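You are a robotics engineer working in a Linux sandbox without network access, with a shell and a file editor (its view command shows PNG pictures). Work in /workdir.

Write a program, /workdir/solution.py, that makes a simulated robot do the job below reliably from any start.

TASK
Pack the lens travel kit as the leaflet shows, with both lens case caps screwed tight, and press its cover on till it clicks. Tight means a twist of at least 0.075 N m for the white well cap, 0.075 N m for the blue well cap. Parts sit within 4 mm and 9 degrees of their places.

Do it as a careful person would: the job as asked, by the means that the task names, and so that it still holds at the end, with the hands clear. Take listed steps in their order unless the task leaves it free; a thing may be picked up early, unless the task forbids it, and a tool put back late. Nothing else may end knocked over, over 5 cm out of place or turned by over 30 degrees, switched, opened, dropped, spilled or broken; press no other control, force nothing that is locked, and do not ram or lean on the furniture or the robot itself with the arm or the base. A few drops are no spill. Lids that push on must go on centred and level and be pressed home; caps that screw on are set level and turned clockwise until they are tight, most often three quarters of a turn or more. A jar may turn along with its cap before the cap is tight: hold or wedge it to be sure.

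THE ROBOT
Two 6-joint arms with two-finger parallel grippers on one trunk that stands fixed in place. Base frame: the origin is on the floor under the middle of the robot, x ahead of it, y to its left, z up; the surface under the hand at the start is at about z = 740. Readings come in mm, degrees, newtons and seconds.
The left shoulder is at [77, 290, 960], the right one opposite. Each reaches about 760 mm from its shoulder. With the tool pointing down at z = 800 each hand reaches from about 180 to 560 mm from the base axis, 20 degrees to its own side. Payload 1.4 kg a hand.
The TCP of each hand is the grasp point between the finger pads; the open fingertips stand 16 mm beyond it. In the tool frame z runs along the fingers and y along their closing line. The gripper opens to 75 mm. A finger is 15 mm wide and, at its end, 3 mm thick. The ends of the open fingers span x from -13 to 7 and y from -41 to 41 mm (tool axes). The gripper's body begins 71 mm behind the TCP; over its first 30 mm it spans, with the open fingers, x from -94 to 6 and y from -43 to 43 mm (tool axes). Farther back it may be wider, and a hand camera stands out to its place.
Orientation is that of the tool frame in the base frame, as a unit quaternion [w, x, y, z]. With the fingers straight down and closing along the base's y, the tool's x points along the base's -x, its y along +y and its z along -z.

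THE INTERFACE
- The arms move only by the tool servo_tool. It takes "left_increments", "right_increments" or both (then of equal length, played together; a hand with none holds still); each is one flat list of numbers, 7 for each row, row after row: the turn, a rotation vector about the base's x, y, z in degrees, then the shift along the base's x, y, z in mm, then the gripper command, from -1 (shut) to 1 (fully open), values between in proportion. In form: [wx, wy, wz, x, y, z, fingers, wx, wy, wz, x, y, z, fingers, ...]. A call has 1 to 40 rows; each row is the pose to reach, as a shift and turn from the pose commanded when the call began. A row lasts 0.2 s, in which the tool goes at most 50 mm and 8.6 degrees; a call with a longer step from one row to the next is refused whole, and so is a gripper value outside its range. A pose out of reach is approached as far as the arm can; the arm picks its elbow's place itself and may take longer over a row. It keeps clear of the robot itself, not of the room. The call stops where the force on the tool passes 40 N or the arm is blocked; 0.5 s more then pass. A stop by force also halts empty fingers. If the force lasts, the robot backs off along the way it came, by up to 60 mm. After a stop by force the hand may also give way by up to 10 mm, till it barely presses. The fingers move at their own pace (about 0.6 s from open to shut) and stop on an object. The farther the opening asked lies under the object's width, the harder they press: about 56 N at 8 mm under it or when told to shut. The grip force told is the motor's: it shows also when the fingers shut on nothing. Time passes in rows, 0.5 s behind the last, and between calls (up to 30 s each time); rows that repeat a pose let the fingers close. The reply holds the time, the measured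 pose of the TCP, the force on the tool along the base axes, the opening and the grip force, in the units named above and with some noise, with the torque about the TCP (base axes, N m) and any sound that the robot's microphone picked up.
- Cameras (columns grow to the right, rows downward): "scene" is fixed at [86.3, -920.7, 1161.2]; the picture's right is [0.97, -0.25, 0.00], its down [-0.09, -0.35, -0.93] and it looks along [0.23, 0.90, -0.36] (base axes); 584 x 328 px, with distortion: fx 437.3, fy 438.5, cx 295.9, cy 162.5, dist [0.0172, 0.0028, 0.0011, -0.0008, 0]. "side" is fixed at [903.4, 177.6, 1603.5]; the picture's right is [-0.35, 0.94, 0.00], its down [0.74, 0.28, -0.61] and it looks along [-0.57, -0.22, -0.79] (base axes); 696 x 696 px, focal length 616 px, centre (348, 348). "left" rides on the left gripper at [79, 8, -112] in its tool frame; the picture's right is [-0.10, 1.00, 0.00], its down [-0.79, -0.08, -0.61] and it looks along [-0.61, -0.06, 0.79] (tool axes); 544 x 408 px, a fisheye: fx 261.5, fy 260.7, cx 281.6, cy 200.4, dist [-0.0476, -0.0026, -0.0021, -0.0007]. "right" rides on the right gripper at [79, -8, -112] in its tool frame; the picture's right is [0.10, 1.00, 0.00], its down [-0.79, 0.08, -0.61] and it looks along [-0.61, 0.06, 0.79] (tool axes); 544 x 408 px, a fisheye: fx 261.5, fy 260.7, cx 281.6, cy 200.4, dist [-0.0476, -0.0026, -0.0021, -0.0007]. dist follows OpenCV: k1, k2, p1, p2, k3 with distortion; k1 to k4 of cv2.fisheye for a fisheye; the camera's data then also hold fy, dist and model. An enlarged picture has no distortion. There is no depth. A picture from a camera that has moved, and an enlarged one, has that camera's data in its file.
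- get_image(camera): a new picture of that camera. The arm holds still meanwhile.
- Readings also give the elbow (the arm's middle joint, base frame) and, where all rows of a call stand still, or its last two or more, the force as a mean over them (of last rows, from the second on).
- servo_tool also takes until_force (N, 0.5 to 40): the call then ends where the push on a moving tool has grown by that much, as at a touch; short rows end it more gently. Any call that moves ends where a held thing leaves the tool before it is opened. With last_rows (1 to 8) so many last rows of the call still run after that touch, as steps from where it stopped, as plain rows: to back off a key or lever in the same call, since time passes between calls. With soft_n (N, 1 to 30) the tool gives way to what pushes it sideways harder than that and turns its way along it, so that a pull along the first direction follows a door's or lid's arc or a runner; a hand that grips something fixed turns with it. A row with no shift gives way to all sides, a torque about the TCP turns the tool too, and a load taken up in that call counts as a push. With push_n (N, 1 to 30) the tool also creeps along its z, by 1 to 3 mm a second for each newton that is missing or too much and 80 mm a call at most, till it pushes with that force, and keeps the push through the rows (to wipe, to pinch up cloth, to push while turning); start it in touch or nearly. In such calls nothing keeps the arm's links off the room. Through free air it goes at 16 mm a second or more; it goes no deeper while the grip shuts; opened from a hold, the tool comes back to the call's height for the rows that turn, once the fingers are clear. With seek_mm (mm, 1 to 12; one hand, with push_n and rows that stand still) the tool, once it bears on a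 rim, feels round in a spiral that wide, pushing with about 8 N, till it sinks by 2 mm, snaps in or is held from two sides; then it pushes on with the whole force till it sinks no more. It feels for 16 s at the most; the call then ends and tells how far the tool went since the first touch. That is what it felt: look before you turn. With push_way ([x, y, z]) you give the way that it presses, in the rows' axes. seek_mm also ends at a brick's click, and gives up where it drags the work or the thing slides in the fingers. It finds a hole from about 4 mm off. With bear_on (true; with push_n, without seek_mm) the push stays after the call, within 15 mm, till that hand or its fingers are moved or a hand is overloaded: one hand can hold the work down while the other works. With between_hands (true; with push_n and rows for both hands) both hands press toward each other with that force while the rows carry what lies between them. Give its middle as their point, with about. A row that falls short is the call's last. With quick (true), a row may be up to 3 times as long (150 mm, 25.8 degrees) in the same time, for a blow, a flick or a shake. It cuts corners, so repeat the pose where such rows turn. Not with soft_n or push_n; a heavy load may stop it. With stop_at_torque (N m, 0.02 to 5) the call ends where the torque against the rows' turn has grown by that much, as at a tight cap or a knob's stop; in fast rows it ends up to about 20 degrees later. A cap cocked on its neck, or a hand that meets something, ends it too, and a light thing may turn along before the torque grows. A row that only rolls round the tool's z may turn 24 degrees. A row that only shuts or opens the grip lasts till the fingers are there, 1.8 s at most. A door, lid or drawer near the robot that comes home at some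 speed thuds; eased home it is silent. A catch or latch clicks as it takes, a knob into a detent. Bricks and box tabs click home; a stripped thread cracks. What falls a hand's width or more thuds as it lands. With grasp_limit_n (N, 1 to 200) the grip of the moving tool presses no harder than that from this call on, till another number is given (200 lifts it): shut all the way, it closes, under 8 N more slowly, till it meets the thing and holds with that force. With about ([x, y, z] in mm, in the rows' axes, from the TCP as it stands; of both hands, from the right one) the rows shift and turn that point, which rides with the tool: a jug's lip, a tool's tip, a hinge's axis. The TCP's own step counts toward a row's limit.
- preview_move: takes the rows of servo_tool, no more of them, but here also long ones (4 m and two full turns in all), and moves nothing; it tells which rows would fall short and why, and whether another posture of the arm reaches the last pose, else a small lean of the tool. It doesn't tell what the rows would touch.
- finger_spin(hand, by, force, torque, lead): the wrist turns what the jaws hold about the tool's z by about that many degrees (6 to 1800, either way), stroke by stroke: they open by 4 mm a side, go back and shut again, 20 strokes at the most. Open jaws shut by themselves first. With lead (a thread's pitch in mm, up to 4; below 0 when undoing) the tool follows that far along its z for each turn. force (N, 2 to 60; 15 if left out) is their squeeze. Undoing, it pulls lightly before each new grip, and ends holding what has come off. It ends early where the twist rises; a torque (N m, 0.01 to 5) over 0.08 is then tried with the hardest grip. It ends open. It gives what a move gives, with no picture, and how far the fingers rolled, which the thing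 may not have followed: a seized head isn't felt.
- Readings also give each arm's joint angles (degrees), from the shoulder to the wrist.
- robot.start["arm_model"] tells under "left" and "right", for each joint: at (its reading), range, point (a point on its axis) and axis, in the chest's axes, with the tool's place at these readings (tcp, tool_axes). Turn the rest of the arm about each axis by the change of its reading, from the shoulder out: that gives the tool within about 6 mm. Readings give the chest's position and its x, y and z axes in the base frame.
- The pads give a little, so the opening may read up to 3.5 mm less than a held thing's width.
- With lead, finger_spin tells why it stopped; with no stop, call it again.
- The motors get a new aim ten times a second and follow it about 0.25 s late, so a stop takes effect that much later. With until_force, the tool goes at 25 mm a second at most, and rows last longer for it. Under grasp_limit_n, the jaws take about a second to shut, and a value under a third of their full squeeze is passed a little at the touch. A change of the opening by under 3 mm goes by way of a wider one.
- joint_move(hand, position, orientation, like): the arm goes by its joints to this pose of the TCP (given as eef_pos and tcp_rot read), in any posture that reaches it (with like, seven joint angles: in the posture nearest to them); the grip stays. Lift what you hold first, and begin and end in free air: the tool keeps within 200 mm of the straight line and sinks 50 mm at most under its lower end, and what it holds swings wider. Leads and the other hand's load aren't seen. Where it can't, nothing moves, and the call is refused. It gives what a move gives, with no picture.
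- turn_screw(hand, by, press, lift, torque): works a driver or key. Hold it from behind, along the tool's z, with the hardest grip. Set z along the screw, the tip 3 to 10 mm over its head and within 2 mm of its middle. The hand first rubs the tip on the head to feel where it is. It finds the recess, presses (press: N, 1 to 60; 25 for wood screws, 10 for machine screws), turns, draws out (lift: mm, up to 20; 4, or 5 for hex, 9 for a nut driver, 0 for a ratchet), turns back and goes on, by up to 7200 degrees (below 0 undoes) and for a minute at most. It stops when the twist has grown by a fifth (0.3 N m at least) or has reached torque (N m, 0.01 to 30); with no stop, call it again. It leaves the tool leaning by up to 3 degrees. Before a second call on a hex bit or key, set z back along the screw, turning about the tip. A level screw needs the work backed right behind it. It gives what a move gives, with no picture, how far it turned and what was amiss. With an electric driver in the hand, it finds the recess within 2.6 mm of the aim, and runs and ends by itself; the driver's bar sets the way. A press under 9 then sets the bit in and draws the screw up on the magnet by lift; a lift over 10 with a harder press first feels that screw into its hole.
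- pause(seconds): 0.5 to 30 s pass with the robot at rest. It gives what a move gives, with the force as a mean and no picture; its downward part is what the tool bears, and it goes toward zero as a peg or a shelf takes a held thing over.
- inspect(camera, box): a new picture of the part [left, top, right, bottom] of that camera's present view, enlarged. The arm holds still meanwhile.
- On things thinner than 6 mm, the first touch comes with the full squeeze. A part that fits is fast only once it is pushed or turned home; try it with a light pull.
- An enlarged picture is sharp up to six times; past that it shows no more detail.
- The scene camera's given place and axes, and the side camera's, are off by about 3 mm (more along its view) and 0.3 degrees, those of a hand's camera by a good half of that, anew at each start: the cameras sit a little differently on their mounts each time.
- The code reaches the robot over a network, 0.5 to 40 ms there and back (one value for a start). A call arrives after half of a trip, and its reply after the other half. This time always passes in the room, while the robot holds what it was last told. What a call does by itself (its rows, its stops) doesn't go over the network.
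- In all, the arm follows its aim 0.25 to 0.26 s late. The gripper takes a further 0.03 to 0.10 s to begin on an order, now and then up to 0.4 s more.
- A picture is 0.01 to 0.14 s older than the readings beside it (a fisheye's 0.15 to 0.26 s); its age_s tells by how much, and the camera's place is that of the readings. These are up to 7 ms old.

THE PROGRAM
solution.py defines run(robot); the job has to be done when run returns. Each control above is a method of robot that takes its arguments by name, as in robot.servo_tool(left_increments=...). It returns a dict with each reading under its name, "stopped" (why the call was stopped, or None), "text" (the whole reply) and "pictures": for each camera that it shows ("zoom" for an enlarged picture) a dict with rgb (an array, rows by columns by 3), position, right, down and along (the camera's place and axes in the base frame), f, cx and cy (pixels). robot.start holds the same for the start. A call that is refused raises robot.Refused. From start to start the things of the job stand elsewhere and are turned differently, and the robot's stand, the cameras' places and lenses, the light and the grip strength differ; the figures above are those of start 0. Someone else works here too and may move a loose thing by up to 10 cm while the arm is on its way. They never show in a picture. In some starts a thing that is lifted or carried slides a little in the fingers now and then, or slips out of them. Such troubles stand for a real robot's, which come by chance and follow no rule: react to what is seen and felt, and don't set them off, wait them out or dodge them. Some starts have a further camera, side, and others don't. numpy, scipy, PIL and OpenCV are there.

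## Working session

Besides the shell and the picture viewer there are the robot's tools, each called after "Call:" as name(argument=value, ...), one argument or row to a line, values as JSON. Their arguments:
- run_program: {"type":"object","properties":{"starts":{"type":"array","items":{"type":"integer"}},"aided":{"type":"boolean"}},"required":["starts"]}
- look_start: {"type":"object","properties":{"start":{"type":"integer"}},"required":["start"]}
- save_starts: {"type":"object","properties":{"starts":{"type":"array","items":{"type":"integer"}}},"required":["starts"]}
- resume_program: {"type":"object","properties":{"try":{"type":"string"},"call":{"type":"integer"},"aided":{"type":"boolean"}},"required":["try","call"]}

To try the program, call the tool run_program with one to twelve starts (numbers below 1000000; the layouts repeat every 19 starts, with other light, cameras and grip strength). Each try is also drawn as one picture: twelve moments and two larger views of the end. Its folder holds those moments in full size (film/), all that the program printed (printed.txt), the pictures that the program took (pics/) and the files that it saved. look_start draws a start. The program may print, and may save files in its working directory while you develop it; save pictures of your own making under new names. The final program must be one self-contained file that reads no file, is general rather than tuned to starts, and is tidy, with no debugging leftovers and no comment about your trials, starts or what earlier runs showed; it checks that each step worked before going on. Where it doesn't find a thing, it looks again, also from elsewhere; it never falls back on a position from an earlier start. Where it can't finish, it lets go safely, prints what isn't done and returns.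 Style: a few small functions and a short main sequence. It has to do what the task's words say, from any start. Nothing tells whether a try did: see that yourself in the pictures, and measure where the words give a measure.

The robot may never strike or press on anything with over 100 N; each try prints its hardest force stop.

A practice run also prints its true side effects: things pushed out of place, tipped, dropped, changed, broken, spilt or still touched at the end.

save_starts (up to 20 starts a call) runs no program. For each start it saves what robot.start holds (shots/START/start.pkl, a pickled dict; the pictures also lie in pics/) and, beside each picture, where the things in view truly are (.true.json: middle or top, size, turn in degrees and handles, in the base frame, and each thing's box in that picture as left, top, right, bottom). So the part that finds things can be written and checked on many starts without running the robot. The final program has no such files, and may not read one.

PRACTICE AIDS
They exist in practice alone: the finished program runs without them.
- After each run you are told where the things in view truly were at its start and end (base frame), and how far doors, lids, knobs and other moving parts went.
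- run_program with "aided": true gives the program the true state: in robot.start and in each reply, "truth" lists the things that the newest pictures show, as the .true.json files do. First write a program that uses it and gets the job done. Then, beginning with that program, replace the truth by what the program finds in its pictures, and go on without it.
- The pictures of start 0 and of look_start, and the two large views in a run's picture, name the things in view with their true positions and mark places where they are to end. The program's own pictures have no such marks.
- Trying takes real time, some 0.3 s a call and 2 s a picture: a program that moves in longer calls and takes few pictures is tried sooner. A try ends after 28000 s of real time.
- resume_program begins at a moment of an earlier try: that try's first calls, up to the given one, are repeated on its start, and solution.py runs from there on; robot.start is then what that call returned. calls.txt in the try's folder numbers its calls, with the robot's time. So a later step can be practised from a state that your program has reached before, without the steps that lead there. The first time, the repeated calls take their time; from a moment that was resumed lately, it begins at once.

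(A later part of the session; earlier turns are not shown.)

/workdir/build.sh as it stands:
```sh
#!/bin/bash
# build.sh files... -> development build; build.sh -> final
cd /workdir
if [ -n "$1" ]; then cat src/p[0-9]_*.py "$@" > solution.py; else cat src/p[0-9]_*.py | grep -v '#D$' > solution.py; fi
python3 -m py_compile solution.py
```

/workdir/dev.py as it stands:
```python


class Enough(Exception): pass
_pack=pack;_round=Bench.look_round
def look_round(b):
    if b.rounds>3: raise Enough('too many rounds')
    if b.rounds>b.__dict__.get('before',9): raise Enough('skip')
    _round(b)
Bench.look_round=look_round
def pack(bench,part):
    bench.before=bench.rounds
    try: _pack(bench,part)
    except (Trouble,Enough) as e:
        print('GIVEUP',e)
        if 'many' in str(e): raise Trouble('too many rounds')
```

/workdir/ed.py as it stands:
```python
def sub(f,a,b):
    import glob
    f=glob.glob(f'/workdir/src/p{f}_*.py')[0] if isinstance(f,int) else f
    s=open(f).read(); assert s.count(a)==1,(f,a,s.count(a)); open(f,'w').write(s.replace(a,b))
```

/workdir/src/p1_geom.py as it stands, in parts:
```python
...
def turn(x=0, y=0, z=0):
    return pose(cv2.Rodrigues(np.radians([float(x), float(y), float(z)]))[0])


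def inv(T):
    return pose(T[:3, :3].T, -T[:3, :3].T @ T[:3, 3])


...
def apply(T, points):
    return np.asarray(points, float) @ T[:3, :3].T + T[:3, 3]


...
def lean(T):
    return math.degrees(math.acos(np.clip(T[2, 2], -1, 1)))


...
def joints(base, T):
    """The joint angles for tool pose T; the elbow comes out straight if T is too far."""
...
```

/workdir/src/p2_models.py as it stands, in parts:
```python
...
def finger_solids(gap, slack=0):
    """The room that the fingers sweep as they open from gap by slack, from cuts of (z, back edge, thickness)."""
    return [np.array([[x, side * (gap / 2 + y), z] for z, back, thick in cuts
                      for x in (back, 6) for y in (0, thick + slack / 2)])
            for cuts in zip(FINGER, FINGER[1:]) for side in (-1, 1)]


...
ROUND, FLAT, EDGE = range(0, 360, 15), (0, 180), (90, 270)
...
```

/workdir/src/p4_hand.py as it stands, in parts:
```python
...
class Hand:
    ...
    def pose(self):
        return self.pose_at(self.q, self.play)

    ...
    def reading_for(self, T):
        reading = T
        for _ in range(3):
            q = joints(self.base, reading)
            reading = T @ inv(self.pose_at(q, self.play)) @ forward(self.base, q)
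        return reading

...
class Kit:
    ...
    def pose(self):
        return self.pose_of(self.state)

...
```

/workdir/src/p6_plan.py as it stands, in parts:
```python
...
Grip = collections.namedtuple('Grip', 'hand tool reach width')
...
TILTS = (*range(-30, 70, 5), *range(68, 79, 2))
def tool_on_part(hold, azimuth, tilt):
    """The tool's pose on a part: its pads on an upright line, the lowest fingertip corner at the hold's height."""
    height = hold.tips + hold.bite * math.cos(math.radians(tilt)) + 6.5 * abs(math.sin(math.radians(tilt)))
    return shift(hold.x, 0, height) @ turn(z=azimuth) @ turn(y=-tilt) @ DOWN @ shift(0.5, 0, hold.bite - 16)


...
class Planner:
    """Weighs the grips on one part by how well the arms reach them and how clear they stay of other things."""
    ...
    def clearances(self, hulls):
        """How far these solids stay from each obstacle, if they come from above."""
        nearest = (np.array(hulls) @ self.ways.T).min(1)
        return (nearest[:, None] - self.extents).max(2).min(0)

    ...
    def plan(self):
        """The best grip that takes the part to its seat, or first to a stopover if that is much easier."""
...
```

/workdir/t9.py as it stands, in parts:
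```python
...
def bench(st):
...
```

```bash
cd /workdir && sleep 100; cat tmp/a.txt; grep "==" tmp/smoke.txt | tail -8
```

```text
17 | calls 819 pics 291 t 883 cpu 169 | twist right tilt 27 turn 140 False 31.5 [ 25.33   2.06 | twist right tilt 27 turn 140 True 31.5 [ 25.33   2.06 - | twist right tilt 26 turn 1 True 31.5 [ 31.17  12.48 -44 | twist right tilt 13 turn 182 False 31.5 [  3.78 -21.22 | twist right tilt 6 turn 95 True 31.5 [  2.82 -20.89 -37 | twist right tilt 10 turn 0 True 31.5 [  1.85 -21.27 -37 | == saline bott
== solution bottle 612 right cost 8.5 width 19 tilt 50 z 66 [ 419.92 -355.33  743.53] 
== saline bottle 642 right cost 218.9 width 29 tilt 76 z 63 [ 825.78 -243.92  739.91] HOP
== saline bottle 648 right cost 218.9 width 29 tilt 76 z 63 [ 825.78 -243.92  739.91] HOP
== saline bottle 701 right cost 218.9 width 29 tilt 76 z 63 [ 825.78 -243.92  739.91] HOP
== saline bottle 709 right cost 218.9 width 29 tilt 76 z 63 [ 825.78 -243.92  739.91] HOP
== cleaner bottle 724 right cost 3.3 width 19 tilt 40 z 67 [ 512.69 -242.66  743.31] 
== drops bottle 754 right cost 3.7 width 13 tilt 35 z 58 [ 428.74 -228.39  744.81] 
== cover 784 left cost 4.0 width 55 tilt 30 z 92 [578.89 285.47 743.31] 
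```

```bash
cd /workdir && python3 - <<'E'
from ed import sub
sub(6,"""        hold = self.part.holds[index[1]]
        tool = tool_on_part(hold, ROUND[index[3]], TILTS[index[2]])
        return Grip(self.bench.hands[index[0]], tool, turn(z=hold.skew) @ tool @ turn(z=hold.roll), hold.width)
""",'''        """A part taken by an almost level tool is put down leaning a little, so that the camera stays off the tray."""
        hold, tilt = self.part.holds[index[1]], TILTS[index[2]]
        tool, reach = (tool_on_part(hold, ROUND[index[3]], angle) for angle in (min(tilt, 68), tilt))
        return Grip(self.bench.hands[index[0]], tool, turn(z=hold.skew) @ reach @ turn(z=hold.roll), hold.width)
''')
E
cat > q.py <<'E'
from t9 import *
np.set_printoptions(precision=0,suppress=True,linewidth=200)
for st,name in ((10,'cleaner'),(17,'saline'),(9,'cleaner')):
    b=bench(st);p=[p for p in b.parts if name in p.name][0]
    for o in b.parts:
        if o is p: break
        o.pose=None
    P=Planner(b,p);t0=time.time();c,g,s=P.plan();T=p.pose@g.reach
    print(st,'c %.0f'%c,g.width,'tilt %.0f'%(180-lean(T)),'q',joints(g.hand.base,g.hand.reading_for(T)),'bite',16-apply(inv(g.reach),[0,0,60])[2],'clear %.1f'%P.clearances(apply(T,finger_solids(g.width,11)+g.hand.body)).min(),s is not None and s[:3,3],time.time()-t0)
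E
python3 q.py
```

```text
10 c 142 29.5 tilt 78 q [  1.  93.  26. -14. -12. -53.] bite 5.8741241186557644 clear 4.5 [ 645. -330.  744.] 37.372501373291016
17 c 84 29.5 tilt 78 q [  3.  88.  35. -23. -17. -47.] bite 9.701215033940969 clear -1.3 [ 638. -321.  744.] 31.520737648010254
9 c 12 19.5 tilt 60 q [-15.  73.  48.   0.  -2.  -4.] bite 6.185417437700572 clear 24.8 False 7.708284854888916
```

```bash
cd /workdir && ./build.sh dev.py rec.py; rm -rf bak/src_031; cp -r src bak/src_031
```

```text
(no output)
```

Call:
run_program(
  starts=[41,42,43,44,45,46,49,51,52,53,54,55],
  aided=true,
)

```text
start 41: the program ran to its end; ended at 1180 s after 838 calls; force stops 0; side effects: none; picture: runs/031_start41/film.png
truly, at the start (base frame, mm): travel kit base middle [404.0, -36.0, 752.0], turned -93.0 degrees; blue lens blister middle [362.0, 315.0, 769.0], turned -90.0 degrees; purple lens blister middle [361.0, 271.0, 769.0], turned -90.0 degrees; purple lens blister middle [361.0, 227.0, 769.0], turned -90.0 degrees; blue lens blister middle [361.0, 139.0, 769.0], turned -90.0 degrees; purple lens blister middle [310.0, 315.0, 769.0], turned -90.0 degrees; blue lens blister middle [309.0, 271.0, 769.0], turned -90.0 degrees; blue lens blister middle [309.0, 183.0, 769.0], turned -90.0 degrees; purple lens blister middle [309.0, 139.0, 769.0], turned -90.0 degrees; sealed solution bottle middle [320.0, -487.0, 775.0], turned -58.0 degrees; sealed saline bottle middle [240.0, -156.0, 775.0], turned 7.0 degrees; sealed cleaner bottle middle [480.0, -459.0, 775.0], turned -87.0 degrees; sealed drops bottle middle [548.0, -15.0, 770.0], turned 19.0 degrees; tweezers tube middle [465.0, -333.0, 779.0], turned -90.0 degrees; lens wand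 middle [465.0, -398.0, 774.0], turned -90.0 degrees; pocket mirror middle [465.0, -253.0, 778.0], turned -90.0 degrees
truly, at the end (base frame, mm): travel kit base middle [400.0, -35.0, 752.0], turned -93.0 degrees; blue lens blister middle [408.0, 44.0, 770.0], turned -93.0 degrees; purple lens blister middle [405.0, -4.0, 770.0], turned -93.0 degrees; purple lens blister middle [345.0, -2.0, 770.0], turned -93.0 degrees; blue lens blister middle [388.0, 44.0, 770.0], turned -93.0 degrees; purple lens blister middle [365.0, -2.0, 770.0], turned -93.0 degrees; blue lens blister middle [348.0, 46.0, 770.0], turned -93.0 degrees; blue lens blister middle [368.0, 45.0, 770.0], turned -93.0 degrees; purple lens blister middle [386.0, -3.0, 770.0], turned -93.0 degrees; sealed solution bottle middle [452.0, 41.0, 781.0], turned -61.0 degrees; sealed saline bottle middle [449.0, -5.0, 781.0], turned -101.0 degrees; sealed cleaner bottle middle [447.0, -49.0, 781.0], turned -44.0 degrees; sealed drops bottle middle [445.0, -89.0, 776.0], turned 77.0 degrees; tweezers tube middle [448.0, -123.0, 779.0], turned -62.0 degrees; lens wand middle [412.0, -121.0, 774.0], turned 134.0 degrees; pocket mirror middle [414.0, -77.0, 778.0], turned -93.0 degrees









































































































































































































































































































































































































































































































































































































































































































































































































































































































































































































































































































































































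





























































































































































































































































































































































































































































































































































































































































































































































































































































































































































































































































































































































































































































































































































































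calls 838 real 2080 cpu 144

start 42: the program ran to its end; ended at 1324 s after 898 calls; force stops 0; side effects: none; picture: runs/031_start42/film.png
truly, at the start (base frame, mm): travel kit base middle [428.0, 110.0, 752.0], turned 23.0 degrees; blue lens blister middle [395.0, 452.0, 769.0], turned -87.0 degrees; purple lens blister middle [397.0, 408.0, 769.0], turned -87.0 degrees; purple lens blister middle [400.0, 364.0, 769.0], turned -87.0 degrees; blue lens blister middle [404.0, 276.0, 769.0], turned -87.0 degrees; purple lens blister middle [343.0, 449.0, 769.0], turned -87.0 degrees; blue lens blister middle [345.0, 405.0, 769.0], turned -87.0 degrees; blue lens blister middle [350.0, 318.0, 769.0], turned -87.0 degrees; purple lens blister middle [352.0, 274.0, 769.0], turned -87.0 degrees; sealed solution bottle middle [404.0, -55.0, 775.0], turned 56.0 degrees; sealed saline bottle middle [605.0, -175.0, 779.0], turned -105.0 degrees; sealed cleaner bottle middle [391.0, -304.0, 779.0], turned -38.0 degrees; sealed drops bottle middle [517.0, -360.0, 770.0], turned 97.0 degrees; tweezers tube middle [515.0, -233.0, 779.0], turned -90.0 degrees; lens wand middle [515.0, -298.0, 774.0], turned -90.0 degrees; pocket mirror middle [515.0, -153.0, 778.0], turned -90.0 degrees
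truly, at the end (base frame, mm): travel kit base middle [428.0, 110.0, 752.0], turned 22.0 degrees; blue lens blister middle [377.0, 28.0, 770.0], turned 22.0 degrees; purple lens blister middle [413.0, 65.0, 770.0], turned 22.0 degrees; purple lens blister middle [420.0, 47.0, 770.0], turned 22.0 degrees; blue lens blister middle [362.0, 65.0, 770.0], turned 22.0 degrees; purple lens blister middle [398.0, 103.0, 770.0], turned 22.0 degrees; blue lens blister middle [368.0, 47.0, 770.0], turned 22.0 degrees; blue lens blister middle [353.0, 84.0, 770.0], turned 22.0 degrees; purple lens blister middle [406.0, 83.0, 770.0], turned 23.0 degrees; sealed solution bottle middle [337.0, 125.0, 781.0], turned 17.0 degrees; sealed saline bottle middle [379.0, 142.0, 781.0], turned -68.0 degrees; sealed cleaner bottle middle [420.0, 159.0, 781.0], turned -62.0 degrees; sealed drops bottle middle [458.0, 174.0, 776.0], turned 179.0 degrees; tweezers tube middle [488.0, 191.0, 779.0], turned -99.0 degrees; lens wand middle [502.0, 157.0, 774.0], turned -8.0 degrees; pocket mirror middle [461.0, 140.0, 778.0], turned 22.0 degrees












































































































































































































































































































































































































































































































































































































































































































































































































































































































































































































































































































































































































































































































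


























































































































































































































































































































































































































































































































































































































































































































































































































































































































































































































































































































































































































































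calls 898 real 2193 cpu 160

start 43: the program ran to its end; ended at 1159 s after 810 calls; force stops 0; side effects: none; picture: runs/031_start43/film.png
truly, at the start (base frame, mm): travel kit base middle [353.0, -58.0, 752.0], turned 6.0 degrees; blue lens blister middle [307.0, 300.0, 769.0], turned -93.0 degrees; purple lens blister middle [305.0, 256.0, 769.0], turned -93.0 degrees; purple lens blister middle [302.0, 212.0, 769.0], turned -93.0 degrees; blue lens blister middle [298.0, 124.0, 769.0], turned -93.0 degrees; purple lens blister middle [255.0, 303.0, 769.0], turned -93.0 degrees; blue lens blister middle [253.0, 259.0, 769.0], turned -93.0 degrees; blue lens blister middle [248.0, 171.0, 769.0], turned -93.0 degrees; purple lens blister middle [246.0, 127.0, 769.0], turned -93.0 degrees; sealed solution bottle middle [232.0, -303.0, 779.0], turned -49.0 degrees; sealed saline bottle middle [252.0, -192.0, 775.0], turned 86.0 degrees; sealed cleaner bottle middle [643.0, -499.0, 775.0], turned 108.0 degrees; sealed drops bottle middle [584.0, -398.0, 770.0], turned 73.0 degrees; tweezers tube middle [415.0, -383.0, 779.0], turned -90.0 degrees; lens wand middle [415.0, -448.0, 774.0], turned -90.0 degrees; pocket mirror middle [415.0, -303.0, 778.0], turned -90.0 degrees
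truly, at the end (base frame, mm): travel kit base middle [353.0, -55.0, 752.0], turned 5.0 degrees; blue lens blister middle [280.0, -119.0, 770.0], turned 5.0 degrees; purple lens blister middle [324.0, -74.0, 770.0], turned 4.0 degrees; purple lens blister middle [326.0, -94.0, 770.0], turned 4.0 degrees; blue lens blister middle [277.0, -78.0, 770.0], turned 5.0 degrees; purple lens blister middle [328.0, -114.0, 770.0], turned 5.0 degrees; blue lens blister middle [279.0, -98.0, 770.0], turned 5.0 degrees; blue lens blister middle [275.0, -58.0, 770.0], turned 5.0 degrees; purple lens blister middle [323.0, -54.0, 770.0], turned 5.0 degrees; sealed solution bottle middle [271.0, -15.0, 781.0], turned -89.0 degrees; sealed saline bottle middle [316.0, -11.0, 781.0], turned 31.0 degrees; sealed cleaner bottle middle [361.0, -6.0, 781.0], turned -126.0 degrees; sealed drops bottle middle [400.0, -3.0, 776.0], turned -177.0 degrees; tweezers tube middle [433.0, 4.0, 779.0], turned -25.0 degrees; lens wand middle [437.0, -32.0, 774.0], turned -26.0 degrees; pocket mirror middle [393.0, -36.0, 778.0], turned 5.0 degrees














































































































































































































































































































































































































































































































































































































































































































































































































































































































































































































































































































































































































































































































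
























































































































































































































































































































































































































































































































































































































































































































































































































































































































































































































































































































































































































































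calls 810 real 2021 cpu 157

start 44: the program ran to its end; ended at 1126 s after 790 calls; force stops 0; side effects: none; picture: runs/031_start44/film.png
truly, at the start (base frame, mm): travel kit base middle [365.0, 96.0, 752.0], turned 167.0 degrees; blue lens blister middle [363.0, 435.0, 769.0], turned -90.0 degrees; purple lens blister middle [363.0, 391.0, 769.0], turned -90.0 degrees; purple lens blister middle [363.0, 347.0, 769.0], turned -90.0 degrees; blue lens blister middle [363.0, 259.0, 769.0], turned -90.0 degrees; purple lens blister middle [311.0, 435.0, 769.0], turned -90.0 degrees; blue lens blister middle [311.0, 391.0, 769.0], turned -90.0 degrees; blue lens blister middle [311.0, 303.0, 769.0], turned -90.0 degrees; purple lens blister middle [311.0, 259.0, 769.0], turned -90.0 degrees; sealed solution bottle middle [432.0, -304.0, 779.0], turned 89.0 degrees; sealed saline bottle middle [540.0, -181.0, 779.0], turned -131.0 degrees; sealed cleaner bottle middle [586.0, -393.0, 775.0], turned -17.0 degrees; sealed drops bottle middle [322.0, -355.0, 770.0], turned 57.0 degrees; tweezers tube middle [465.0, -233.0, 779.0], turned -90.0 degrees; lens wand middle [465.0, -298.0, 774.0], turned -90.0 degrees; pocket mirror middle [465.0, -153.0, 778.0], turned -90.0 degrees
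truly, at the end (base frame, mm): travel kit base middle [366.0, 98.0, 752.0], turned 168.0 degrees; blue lens blister middle [445.0, 97.0, 770.0], turned 168.0 degrees; purple lens blister middle [406.0, 147.0, 770.0], turned 168.0 degrees; purple lens blister middle [402.0, 127.0, 770.0], turned 168.0 degrees; blue lens blister middle [449.0, 117.0, 770.0], turned 168.0 degrees; purple lens blister middle [394.0, 88.0, 770.0], turned 168.0 degrees; blue lens blister middle [453.0, 137.0, 770.0], turned 168.0 degrees; blue lens blister middle [440.0, 77.0, 770.0], turned 168.0 degrees; purple lens blister middle [398.0, 107.0, 770.0], turned 168.0 degrees; sealed solution bottle middle [432.0, 34.0, 781.0], turned -45.0 degrees; sealed saline bottle middle [387.0, 43.0, 781.0], turned -158.0 degrees; sealed cleaner bottle middle [344.0, 53.0, 781.0], turned 90.0 degrees; sealed drops bottle middle [304.0, 61.0, 776.0], turned 149.0 degrees; tweezers tube middle [270.0, 64.0, 779.0], turned 137.0 degrees; lens wand middle [278.0, 99.0, 774.0], turned 62.0 degrees; pocket mirror middle [322.0, 90.0, 778.0], turned 168.0 degrees





































































































































































































































































































































































































































































































































































































































































































































































































































































































































































































































































































































































































































































































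

































































































































































































































































































































































































































































































































































































































































































































































































































































































































































































































































































































































































































































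calls 790 real 1918 cpu 158

start 45: the program ran to its end; ended at 1552 s after 1023 calls; force stops 0; side effects: none; picture: runs/031_start45/film.png
truly, at the start (base frame, mm): travel kit base middle [414.0, 143.0, 752.0], turned -107.0 degrees; blue lens blister middle [343.0, 502.0, 769.0], turned -89.0 degrees; purple lens blister middle [344.0, 458.0, 769.0], turned -89.0 degrees; purple lens blister middle [344.0, 414.0, 769.0], turned -89.0 degrees; blue lens blister middle [346.0, 326.0, 769.0], turned -89.0 degrees; purple lens blister middle [291.0, 501.0, 769.0], turned -89.0 degrees; blue lens blister middle [292.0, 457.0, 769.0], turned -89.0 degrees; blue lens blister middle [293.0, 369.0, 769.0], turned -89.0 degrees; purple lens blister middle [294.0, 325.0, 769.0], turned -89.0 degrees; sealed solution bottle middle [413.0, -321.0, 775.0], turned 141.0 degrees; sealed saline bottle middle [270.0, 39.0, 775.0], turned 85.0 degrees; sealed cleaner bottle middle [352.0, -17.0, 775.0], turned 174.0 degrees; sealed drops bottle middle [281.0, -264.0, 774.0], turned -46.0 degrees; tweezers tube middle [465.0, -183.0, 779.0], turned -90.0 degrees; lens wand middle [465.0, -248.0, 774.0], turned -90.0 degrees; pocket mirror middle [465.0, -103.0, 778.0], turned -90.0 degrees
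truly, at the end (base frame, mm): travel kit base middle [411.0, 145.0, 752.0], turned -107.0 degrees; blue lens blister middle [437.0, 219.0, 770.0], turned -107.0 degrees; purple lens blister middle [384.0, 184.0, 770.0], turned -107.0 degrees; purple lens blister middle [404.0, 178.0, 770.0], turned -107.0 degrees; blue lens blister middle [380.0, 236.0, 770.0], turned -106.0 degrees; purple lens blister middle [422.0, 172.0, 770.0], turned -107.0 degrees; blue lens blister middle [417.0, 224.0, 770.0], turned -107.0 degrees; blue lens blister middle [398.0, 230.0, 770.0], turned -107.0 degrees; purple lens blister middle [366.0, 190.0, 770.0], turned -107.0 degrees; sealed solution bottle middle [479.0, 207.0, 781.0], turned 124.0 degrees; sealed saline bottle middle [465.0, 163.0, 781.0], turned -67.0 degrees; sealed cleaner bottle middle [452.0, 120.0, 781.0], turned 37.0 degrees; sealed drops bottle middle [442.0, 82.0, 776.0], turned -78.0 degrees; tweezers tube middle [436.0, 47.0, 779.0], turned -2.0 degrees; lens wand middle [402.0, 59.0, 774.0], turned 43.0 degrees; pocket mirror middle [414.0, 100.0, 778.0], turned -107.0 degrees





















































































































































































































































































































































































































































































































































































































































































































































































































































































































































































































































































































































































































































































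
















































































































































































































































































































































































































































































































































































































































































































































































































































































































































































































































































































































































































































































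calls 1023 real 2485 cpu 180

start 46: the program ran to its end; ended at 1047 s after 644 calls; force stops 0; side effects: none; picture: runs/031_start46/film.png
truly, at the start (base frame, mm): travel kit base middle [353.0, -40.0, 752.0], turned 62.0 degrees; blue lens blister middle [300.0, 355.0, 769.0], turned -91.0 degrees; purple lens blister middle [300.0, 311.0, 769.0], turned -91.0 degrees; purple lens blister middle [299.0, 267.0, 769.0], turned -91.0 degrees; blue lens blister middle [299.0, 179.0, 769.0], turned -91.0 degrees; purple lens blister middle [248.0, 355.0, 769.0], turned -91.0 degrees; blue lens blister middle [248.0, 311.0, 769.0], turned -91.0 degrees; blue lens blister middle [247.0, 223.0, 769.0], turned -91.0 degrees; purple lens blister middle [247.0, 179.0, 769.0], turned -91.0 degrees; sealed solution bottle middle [606.0, -443.0, 775.0], turned -70.0 degrees; sealed saline bottle middle [189.0, -393.0, 775.0], turned -149.0 degrees; sealed cleaner bottle middle [639.0, -291.0, 775.0], turned 151.0 degrees; sealed drops bottle middle [503.0, -118.0, 770.0], turned 154.0 degrees; tweezers tube middle [415.0, -333.0, 779.0], turned -90.0 degrees; lens wand middle [415.0, -398.0, 774.0], turned -90.0 degrees; pocket mirror middle [415.0, -253.0, 778.0], turned -90.0 degrees
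truly, at the end (base frame, mm): travel kit base middle [352.0, -33.0, 752.0], turned 63.0 degrees; blue lens blister middle [312.0, -100.0, 770.0], turned 63.0 degrees; purple lens blister middle [352.0, -67.0, 770.0], turned 63.0 degrees; purple lens blister middle [369.0, -76.0, 770.0], turned 63.0 degrees; blue lens blister middle [366.0, -128.0, 770.0], turned 63.0 degrees; purple lens blister middle [334.0, -57.0, 770.0], turned 63.0 degrees; blue lens blister middle [348.0, -119.0, 770.0], turned 63.0 degrees; blue lens blister middle [330.0, -109.0, 770.0], turned 63.0 degrees; purple lens blister middle [387.0, -85.0, 770.0], turned 62.0 degrees; sealed solution bottle middle [606.0, -443.0, 775.0], turned -70.0 degrees; sealed saline bottle middle [189.0, -393.0, 775.0], turned -149.0 degrees; sealed cleaner bottle middle [639.0, -291.0, 775.0], turned 151.0 degrees; sealed drops bottle middle [503.0, -118.0, 770.0], turned 154.0 degrees; tweezers tube middle [415.0, -333.0, 779.0], turned -90.0 degrees; lens wand middle [415.0, -398.0, 774.0], turned -90.0 degrees; pocket mirror middle [415.0, -253.0, 778.0], turned -90.0 degrees






















































































































































































































































































































































































































































































































































































































































































































































































































































































































































































































































































































































































































































































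
















































































































































































































































































































































































































































































































































































































































































































































































































































































































































































































































































































































































































































































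calls 644 real 1752 cpu 137

start 49: the program ran to its end; ended at 1229 s after 814 calls; force stops 0; side effects: none; picture: runs/031_start49/film.png
truly, at the start (base frame, mm): travel kit base middle [388.0, 41.0, 752.0], turned 103.0 degrees; blue lens blister middle [307.0, 426.0, 769.0], turned -89.0 degrees; purple lens blister middle [308.0, 382.0, 769.0], turned -89.0 degrees; purple lens blister middle [309.0, 338.0, 769.0], turned -89.0 degrees; blue lens blister middle [311.0, 250.0, 769.0], turned -89.0 degrees; purple lens blister middle [255.0, 425.0, 769.0], turned -89.0 degrees; blue lens blister middle [256.0, 381.0, 769.0], turned -89.0 degrees; blue lens blister middle [258.0, 293.0, 769.0], turned -89.0 degrees; purple lens blister middle [259.0, 249.0, 769.0], turned -89.0 degrees; sealed solution bottle middle [623.0, -217.0, 775.0], turned -49.0 degrees; sealed saline bottle middle [464.0, -408.0, 775.0], turned -164.0 degrees; sealed cleaner bottle middle [329.0, -131.0, 779.0], turned 26.0 degrees; sealed drops bottle middle [313.0, -286.0, 774.0], turned 44.0 degrees; tweezers tube middle [415.0, -233.0, 779.0], turned -90.0 degrees; lens wand middle [415.0, -298.0, 774.0], turned -90.0 degrees; pocket mirror middle [415.0, -153.0, 778.0], turned -90.0 degrees
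truly, at the end (base frame, mm): travel kit base middle [386.0, 40.0, 752.0], turned 103.0 degrees; blue lens blister middle [419.0, -32.0, 770.0], turned 104.0 degrees; purple lens blister middle [408.0, 15.0, 770.0], turned 103.0 degrees; purple lens blister middle [428.0, 20.0, 770.0], turned 103.0 degrees; blue lens blister middle [438.0, -28.0, 770.0], turned 103.0 degrees; purple lens blister middle [388.0, 11.0, 770.0], turned 102.0 degrees; blue lens blister middle [399.0, -36.0, 770.0], turned 103.0 degrees; blue lens blister middle [458.0, -24.0, 770.0], turned 103.0 degrees; purple lens blister middle [447.0, 24.0, 770.0], turned 104.0 degrees; sealed solution bottle middle [356.0, -46.0, 781.0], turned 39.0 degrees; sealed saline bottle middle [347.0, -2.0, 781.0], turned -77.0 degrees; sealed cleaner bottle middle [336.0, 42.0, 781.0], turned 24.0 degrees; sealed drops bottle middle [328.0, 80.0, 776.0], turned -124.0 degrees; tweezers tube middle [317.0, 114.0, 779.0], turned 132.0 degrees; lens wand middle [351.0, 121.0, 774.0], turned -63.0 degrees; pocket mirror middle [361.0, 78.0, 778.0], turned 102.0 degrees



































































































































































































































































































































































































































































































































































































































































































































































































































































































































































































































































































































































































































































































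



































































































































































































































































































































































































































































































































































































































































































































































































































































































































































































































































































































































































































































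calls 814 real 2020 cpu 144

start 51: the program ran to its end; ended at 1291 s after 891 calls; force stops 0; side effects: none; picture: runs/031_start51/film.png
truly, at the start (base frame, mm): travel kit base middle [540.0, -18.0, 752.0], turned 168.0 degrees; blue lens blister middle [463.0, 335.0, 769.0], turned -90.0 degrees; purple lens blister middle [463.0, 291.0, 769.0], turned -90.0 degrees; purple lens blister middle [463.0, 247.0, 769.0], turned -90.0 degrees; blue lens blister middle [463.0, 159.0, 769.0], turned -90.0 degrees; purple lens blister middle [411.0, 335.0, 769.0], turned -90.0 degrees; blue lens blister middle [411.0, 291.0, 769.0], turned -90.0 degrees; blue lens blister middle [411.0, 203.0, 769.0], turned -90.0 degrees; purple lens blister middle [411.0, 159.0, 769.0], turned -90.0 degrees; sealed solution bottle middle [601.0, -317.0, 779.0], turned 38.0 degrees; sealed saline bottle middle [422.0, -341.0, 779.0], turned -55.0 degrees; sealed cleaner bottle middle [728.0, -350.0, 775.0], turned 53.0 degrees; sealed drops bottle middle [430.0, -154.0, 770.0], turned -66.0 degrees; tweezers tube middle [538.0, -351.0, 779.0], turned -88.0 degrees; lens wand middle [541.0, -416.0, 774.0], turned -88.0 degrees; pocket mirror middle [536.0, -271.0, 778.0], turned -88.0 degrees
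truly, at the end (base frame, mm): travel kit base middle [540.0, -19.0, 752.0], turned 167.0 degrees; blue lens blister middle [629.0, 18.0, 770.0], turned 167.0 degrees; purple lens blister middle [577.0, 9.0, 770.0], turned 167.0 degrees; purple lens blister middle [582.0, 28.0, 770.0], turned 167.0 degrees; blue lens blister middle [620.0, -21.0, 770.0], turned 167.0 degrees; purple lens blister middle [573.0, -10.0, 770.0], turned 167.0 degrees; blue lens blister middle [624.0, -1.0, 770.0], turned 167.0 degrees; blue lens blister middle [615.0, -41.0, 770.0], turned 167.0 degrees; purple lens blister middle [568.0, -30.0, 770.0], turned 167.0 degrees; sealed solution bottle middle [605.0, -83.0, 781.0], turned 56.0 degrees; sealed saline bottle middle [561.0, -73.0, 781.0], turned 37.0 degrees; sealed cleaner bottle middle [517.0, -63.0, 781.0], turned 116.0 degrees; sealed drops bottle middle [478.0, -54.0, 776.0], turned -168.0 degrees; tweezers tube middle [444.0, -51.0, 779.0], turned -41.0 degrees; lens wand middle [452.0, -16.0, 774.0], turned -41.0 degrees; pocket mirror middle [495.0, -26.0, 778.0], turned 167.0 degrees































































































































































































































































































































































































































































































































































































































































































































































































































































































































































































































































































































































































































































































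







































































































































































































































































































































































































































































































































































































































































































































































































































































































































































































































































































































































































































































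calls 891 real 2132 cpu 166

start 52: the program ran to its end; ended at 478 s after 279 calls; force stops 0; side effects: none; picture: runs/031_start52/film.png
truly, at the start (base frame, mm): travel kit base middle [317.0, 102.0, 752.0], turned -68.0 degrees; blue lens blister middle [299.0, 479.0, 769.0], turned -86.0 degrees; purple lens blister middle [302.0, 435.0, 769.0], turned -86.0 degrees; purple lens blister middle [304.0, 391.0, 769.0], turned -86.0 degrees; blue lens blister middle [310.0, 303.0, 769.0], turned -86.0 degrees; purple lens blister middle [247.0, 475.0, 769.0], turned -86.0 degrees; blue lens blister middle [250.0, 431.0, 769.0], turned -86.0 degrees; blue lens blister middle [255.0, 344.0, 769.0], turned -86.0 degrees; purple lens blister middle [258.0, 300.0, 769.0], turned -86.0 degrees; sealed solution bottle middle [518.0, -359.0, 775.0], turned 18.0 degrees; sealed saline bottle middle [473.0, 35.0, 775.0], turned -32.0 degrees; sealed cleaner bottle middle [313.0, -220.0, 779.0], turned 113.0 degrees; sealed drops bottle middle [480.0, -70.0, 774.0], turned -13.0 degrees; tweezers tube middle [415.0, -183.0, 779.0], turned -90.0 degrees; lens wand middle [415.0, -248.0, 774.0], turned -90.0 degrees; pocket mirror middle [415.0, -103.0, 778.0], turned -90.0 degrees
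truly, at the end (base frame, mm): travel kit base middle [318.0, 102.0, 752.0], turned -68.0 degrees; blue lens blister middle [299.0, 479.0, 769.0], turned -86.0 degrees; purple lens blister middle [302.0, 435.0, 769.0], turned -86.0 degrees; purple lens blister middle [304.0, 391.0, 769.0], turned -86.0 degrees; blue lens blister middle [310.0, 303.0, 769.0], turned -86.0 degrees; purple lens blister middle [247.0, 475.0, 769.0], turned -86.0 degrees; blue lens blister middle [250.0, 431.0, 769.0], turned -86.0 degrees; blue lens blister middle [255.0, 344.0, 769.0], turned -86.0 degrees; purple lens blister middle [258.0, 300.0, 769.0], turned -86.0 degrees; sealed solution bottle middle [518.0, -359.0, 775.0], turned 18.0 degrees; sealed saline bottle middle [473.0, 35.0, 775.0], turned -32.0 degrees; sealed cleaner bottle middle [313.0, -220.0, 779.0], turned 113.0 degrees; sealed drops bottle middle [480.0, -70.0, 774.0], turned -13.0 degrees; tweezers tube middle [415.0, -183.0, 779.0], turned -90.0 degrees; lens wand middle [415.0, -248.0, 774.0], turned -90.0 degrees; pocket mirror middle [415.0, -103.0, 778.0], turned -90.0 degrees






















































































































































































































































































































































































































































































































































































































































































































































































































































































































































































































































































































































































































































































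

















































































































































































































































































































































































































































































































































































































































































































































































































































































































































































































































































































































































































































































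calls 279 real 790 cpu 118

start 53: the program ran to its end; ended at 1184 s after 831 calls; force stops 0; side effects: none; picture: runs/031_start53/film.png
truly, at the start (base frame, mm): travel kit base middle [377.0, -69.0, 752.0], turned -90.0 degrees; blue lens blister middle [303.0, 295.0, 769.0], turned -91.0 degrees; purple lens blister middle [303.0, 251.0, 769.0], turned -91.0 degrees; purple lens blister middle [302.0, 207.0, 769.0], turned -91.0 degrees; blue lens blister middle [300.0, 119.0, 769.0], turned -91.0 degrees; purple lens blister middle [251.0, 296.0, 769.0], turned -91.0 degrees; blue lens blister middle [251.0, 252.0, 769.0], turned -91.0 degrees; blue lens blister middle [249.0, 164.0, 769.0], turned -91.0 degrees; purple lens blister middle [248.0, 120.0, 769.0], turned -91.0 degrees; sealed solution bottle middle [446.0, -560.0, 775.0], turned 126.0 degrees; sealed saline bottle middle [490.0, -155.0, 775.0], turned -105.0 degrees; sealed cleaner bottle middle [277.0, -565.0, 775.0], turned -166.0 degrees; sealed drops bottle middle [654.0, -344.0, 770.0], turned -50.0 degrees; tweezers tube middle [398.0, -361.0, 779.0], turned -86.0 degrees; lens wand middle [402.0, -426.0, 774.0], turned -86.0 degrees; pocket mirror middle [393.0, -281.0, 778.0], turned -86.0 degrees
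truly, at the end (base frame, mm): travel kit base middle [374.0, -69.0, 752.0], turned -89.0 degrees; blue lens blister middle [376.0, 10.0, 770.0], turned -89.0 degrees; purple lens blister middle [337.0, -39.0, 770.0], turned -89.0 degrees; purple lens blister middle [357.0, -38.0, 770.0], turned -89.0 degrees; blue lens blister middle [336.0, 9.0, 770.0], turned -89.0 degrees; purple lens blister middle [317.0, -40.0, 770.0], turned -88.0 degrees; blue lens blister middle [316.0, 8.0, 770.0], turned -89.0 degrees; blue lens blister middle [356.0, 9.0, 770.0], turned -89.0 degrees; purple lens blister middle [377.0, -38.0, 770.0], turned -89.0 degrees; sealed solution bottle middle [420.0, 10.0, 781.0], turned 7.0 degrees; sealed saline bottle middle [421.0, -35.0, 781.0], turned -89.0 degrees; sealed cleaner bottle middle [421.0, -80.0, 781.0], turned -119.0 degrees; sealed drops bottle middle [423.0, -119.0, 776.0], turned -44.0 degrees; tweezers tube middle [427.0, -154.0, 779.0], turned 170.0 degrees; lens wand middle [392.0, -154.0, 774.0], turned -71.0 degrees; pocket mirror middle [390.0, -111.0, 778.0], turned -89.0 degrees






























































































































































































































































































































































































































































































































































































































































































































































































































































































































































































































































































































































































































































































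








































































































































































































































































































































































































































































































































































































































































































































































































































































































































































































































































































































































































































































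calls 831 real 2011 cpu 152

start 54: the program ran to its end; ended at 1500 s after 1021 calls; force stops 0; side effects: none; picture: runs/031_start54/film.png
truly, at the start (base frame, mm): travel kit base middle [313.0, 69.0, 752.0], turned -70.0 degrees; blue lens blister middle [306.0, 440.0, 769.0], turned -89.0 degrees; purple lens blister middle [307.0, 396.0, 769.0], turned -89.0 degrees; purple lens blister middle [308.0, 352.0, 769.0], turned -89.0 degrees; blue lens blister middle [310.0, 264.0, 769.0], turned -89.0 degrees; purple lens blister middle [254.0, 439.0, 769.0], turned -89.0 degrees; blue lens blister middle [255.0, 395.0, 769.0], turned -89.0 degrees; blue lens blister middle [257.0, 307.0, 769.0], turned -89.0 degrees; purple lens blister middle [258.0, 263.0, 769.0], turned -89.0 degrees; sealed solution bottle middle [492.0, -17.0, 775.0], turned -10.0 degrees; sealed saline bottle middle [500.0, -172.0, 779.0], turned 98.0 degrees; sealed cleaner bottle middle [456.0, -296.0, 779.0], turned 83.0 degrees; sealed drops bottle middle [437.0, -397.0, 770.0], turned 148.0 degrees; tweezers tube middle [415.0, -233.0, 779.0], turned -90.0 degrees; lens wand middle [415.0, -298.0, 774.0], turned -90.0 degrees; pocket mirror middle [415.0, -153.0, 778.0], turned -90.0 degrees
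truly, at the end (base frame, mm): travel kit base middle [311.0, 69.0, 752.0], turned -69.0 degrees; blue lens blister middle [250.0, 128.0, 770.0], turned -69.0 degrees; purple lens blister middle [267.0, 84.0, 770.0], turned -69.0 degrees; purple lens blister middle [248.0, 77.0, 770.0], turned -69.0 degrees; blue lens blister middle [268.0, 136.0, 770.0], turned -69.0 degrees; purple lens blister middle [286.0, 92.0, 770.0], turned -69.0 degrees; blue lens blister middle [287.0, 143.0, 770.0], turned -69.0 degrees; blue lens blister middle [231.0, 122.0, 770.0], turned -69.0 degrees; purple lens blister middle [304.0, 97.0, 770.0], turned -69.0 degrees; sealed solution bottle middle [327.0, 159.0, 781.0], turned 71.0 degrees; sealed saline bottle middle [344.0, 116.0, 781.0], turned 119.0 degrees; sealed cleaner bottle middle [360.0, 74.0, 781.0], turned -46.0 degrees; sealed drops bottle middle [374.0, 37.0, 776.0], turned 154.0 degrees; tweezers tube middle [390.0, 6.0, 779.0], turned 141.0 degrees; lens wand middle [357.0, -5.0, 774.0], turned 96.0 degrees; pocket mirror middle [341.0, 35.0, 778.0], turned -69.0 degrees






































































































































































































































































































































































































































































































































































































































































































































































































































































































































































































































































































































































































































































































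































































































































































































































































































































































































































































































































































































































































































































































































































































































































































































































































































































































































































































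calls 1021 real 2542 cpu 156

start 55: the program ran to its end; ended at 1407 s after 897 calls; force stops 0; side effects: none; picture: runs/031_start55/film.png
truly, at the start (base frame, mm): travel kit base middle [550.0, 24.0, 752.0], turned -99.0 degrees; blue lens blister middle [444.0, 369.0, 769.0], turned -88.0 degrees; purple lens blister middle [445.0, 325.0, 769.0], turned -88.0 degrees; purple lens blister middle [447.0, 281.0, 769.0], turned -88.0 degrees; blue lens blister middle [449.0, 193.0, 769.0], turned -88.0 degrees; purple lens blister middle [392.0, 368.0, 769.0], turned -88.0 degrees; blue lens blister middle [393.0, 324.0, 769.0], turned -88.0 degrees; blue lens blister middle [396.0, 236.0, 769.0], turned -88.0 degrees; purple lens blister middle [397.0, 192.0, 769.0], turned -88.0 degrees; sealed solution bottle middle [416.0, -354.0, 779.0], turned 167.0 degrees; sealed saline bottle middle [821.0, -242.0, 775.0], turned 106.0 degrees; sealed cleaner bottle middle [509.0, -242.0, 779.0], turned 118.0 degrees; sealed drops bottle middle [425.0, -228.0, 774.0], turned -21.0 degrees; tweezers tube middle [562.0, -269.0, 779.0], turned -90.0 degrees; lens wand middle [562.0, -334.0, 774.0], turned -90.0 degrees; pocket mirror middle [561.0, -189.0, 778.0], turned -90.0 degrees
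truly, at the end (base frame, mm): travel kit base middle [545.0, 26.0, 752.0], turned -97.0 degrees; blue lens blister middle [539.0, 105.0, 770.0], turned -97.0 degrees; purple lens blister middle [493.0, 63.0, 770.0], turned -97.0 degrees; purple lens blister middle [513.0, 60.0, 770.0], turned -97.0 degrees; blue lens blister middle [559.0, 103.0, 770.0], turned -97.0 degrees; purple lens blister middle [533.0, 58.0, 770.0], turned -97.0 degrees; blue lens blister middle [500.0, 110.0, 770.0], turned -97.0 degrees; blue lens blister middle [519.0, 108.0, 770.0], turned -97.0 degrees; purple lens blister middle [552.0, 55.0, 770.0], turned -97.0 degrees; sealed solution bottle middle [603.0, 98.0, 781.0], turned 145.0 degrees; sealed saline bottle middle [831.0, -256.0, 775.0], turned 144.0 degrees; sealed cleaner bottle middle [591.0, 9.0, 781.0], turned -173.0 degrees; sealed drops bottle middle [586.0, -32.0, 776.0], turned 31.0 degrees; tweezers tube middle [586.0, -66.0, 779.0], turned -51.0 degrees; lens wand middle [550.0, -62.0, 774.0], turned -37.0 degrees; pocket mirror middle [555.0, -17.0, 778.0], turned -97.0 degrees
































































































































































































































































































































































































































































































































































































































































































































































































































































































































































































































































































































































































































































































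






































































































































































































































































































































































































































































































































































































































































































































































































































































































































































































































































































































































































































































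calls 897 real 2415 cpu 255
```

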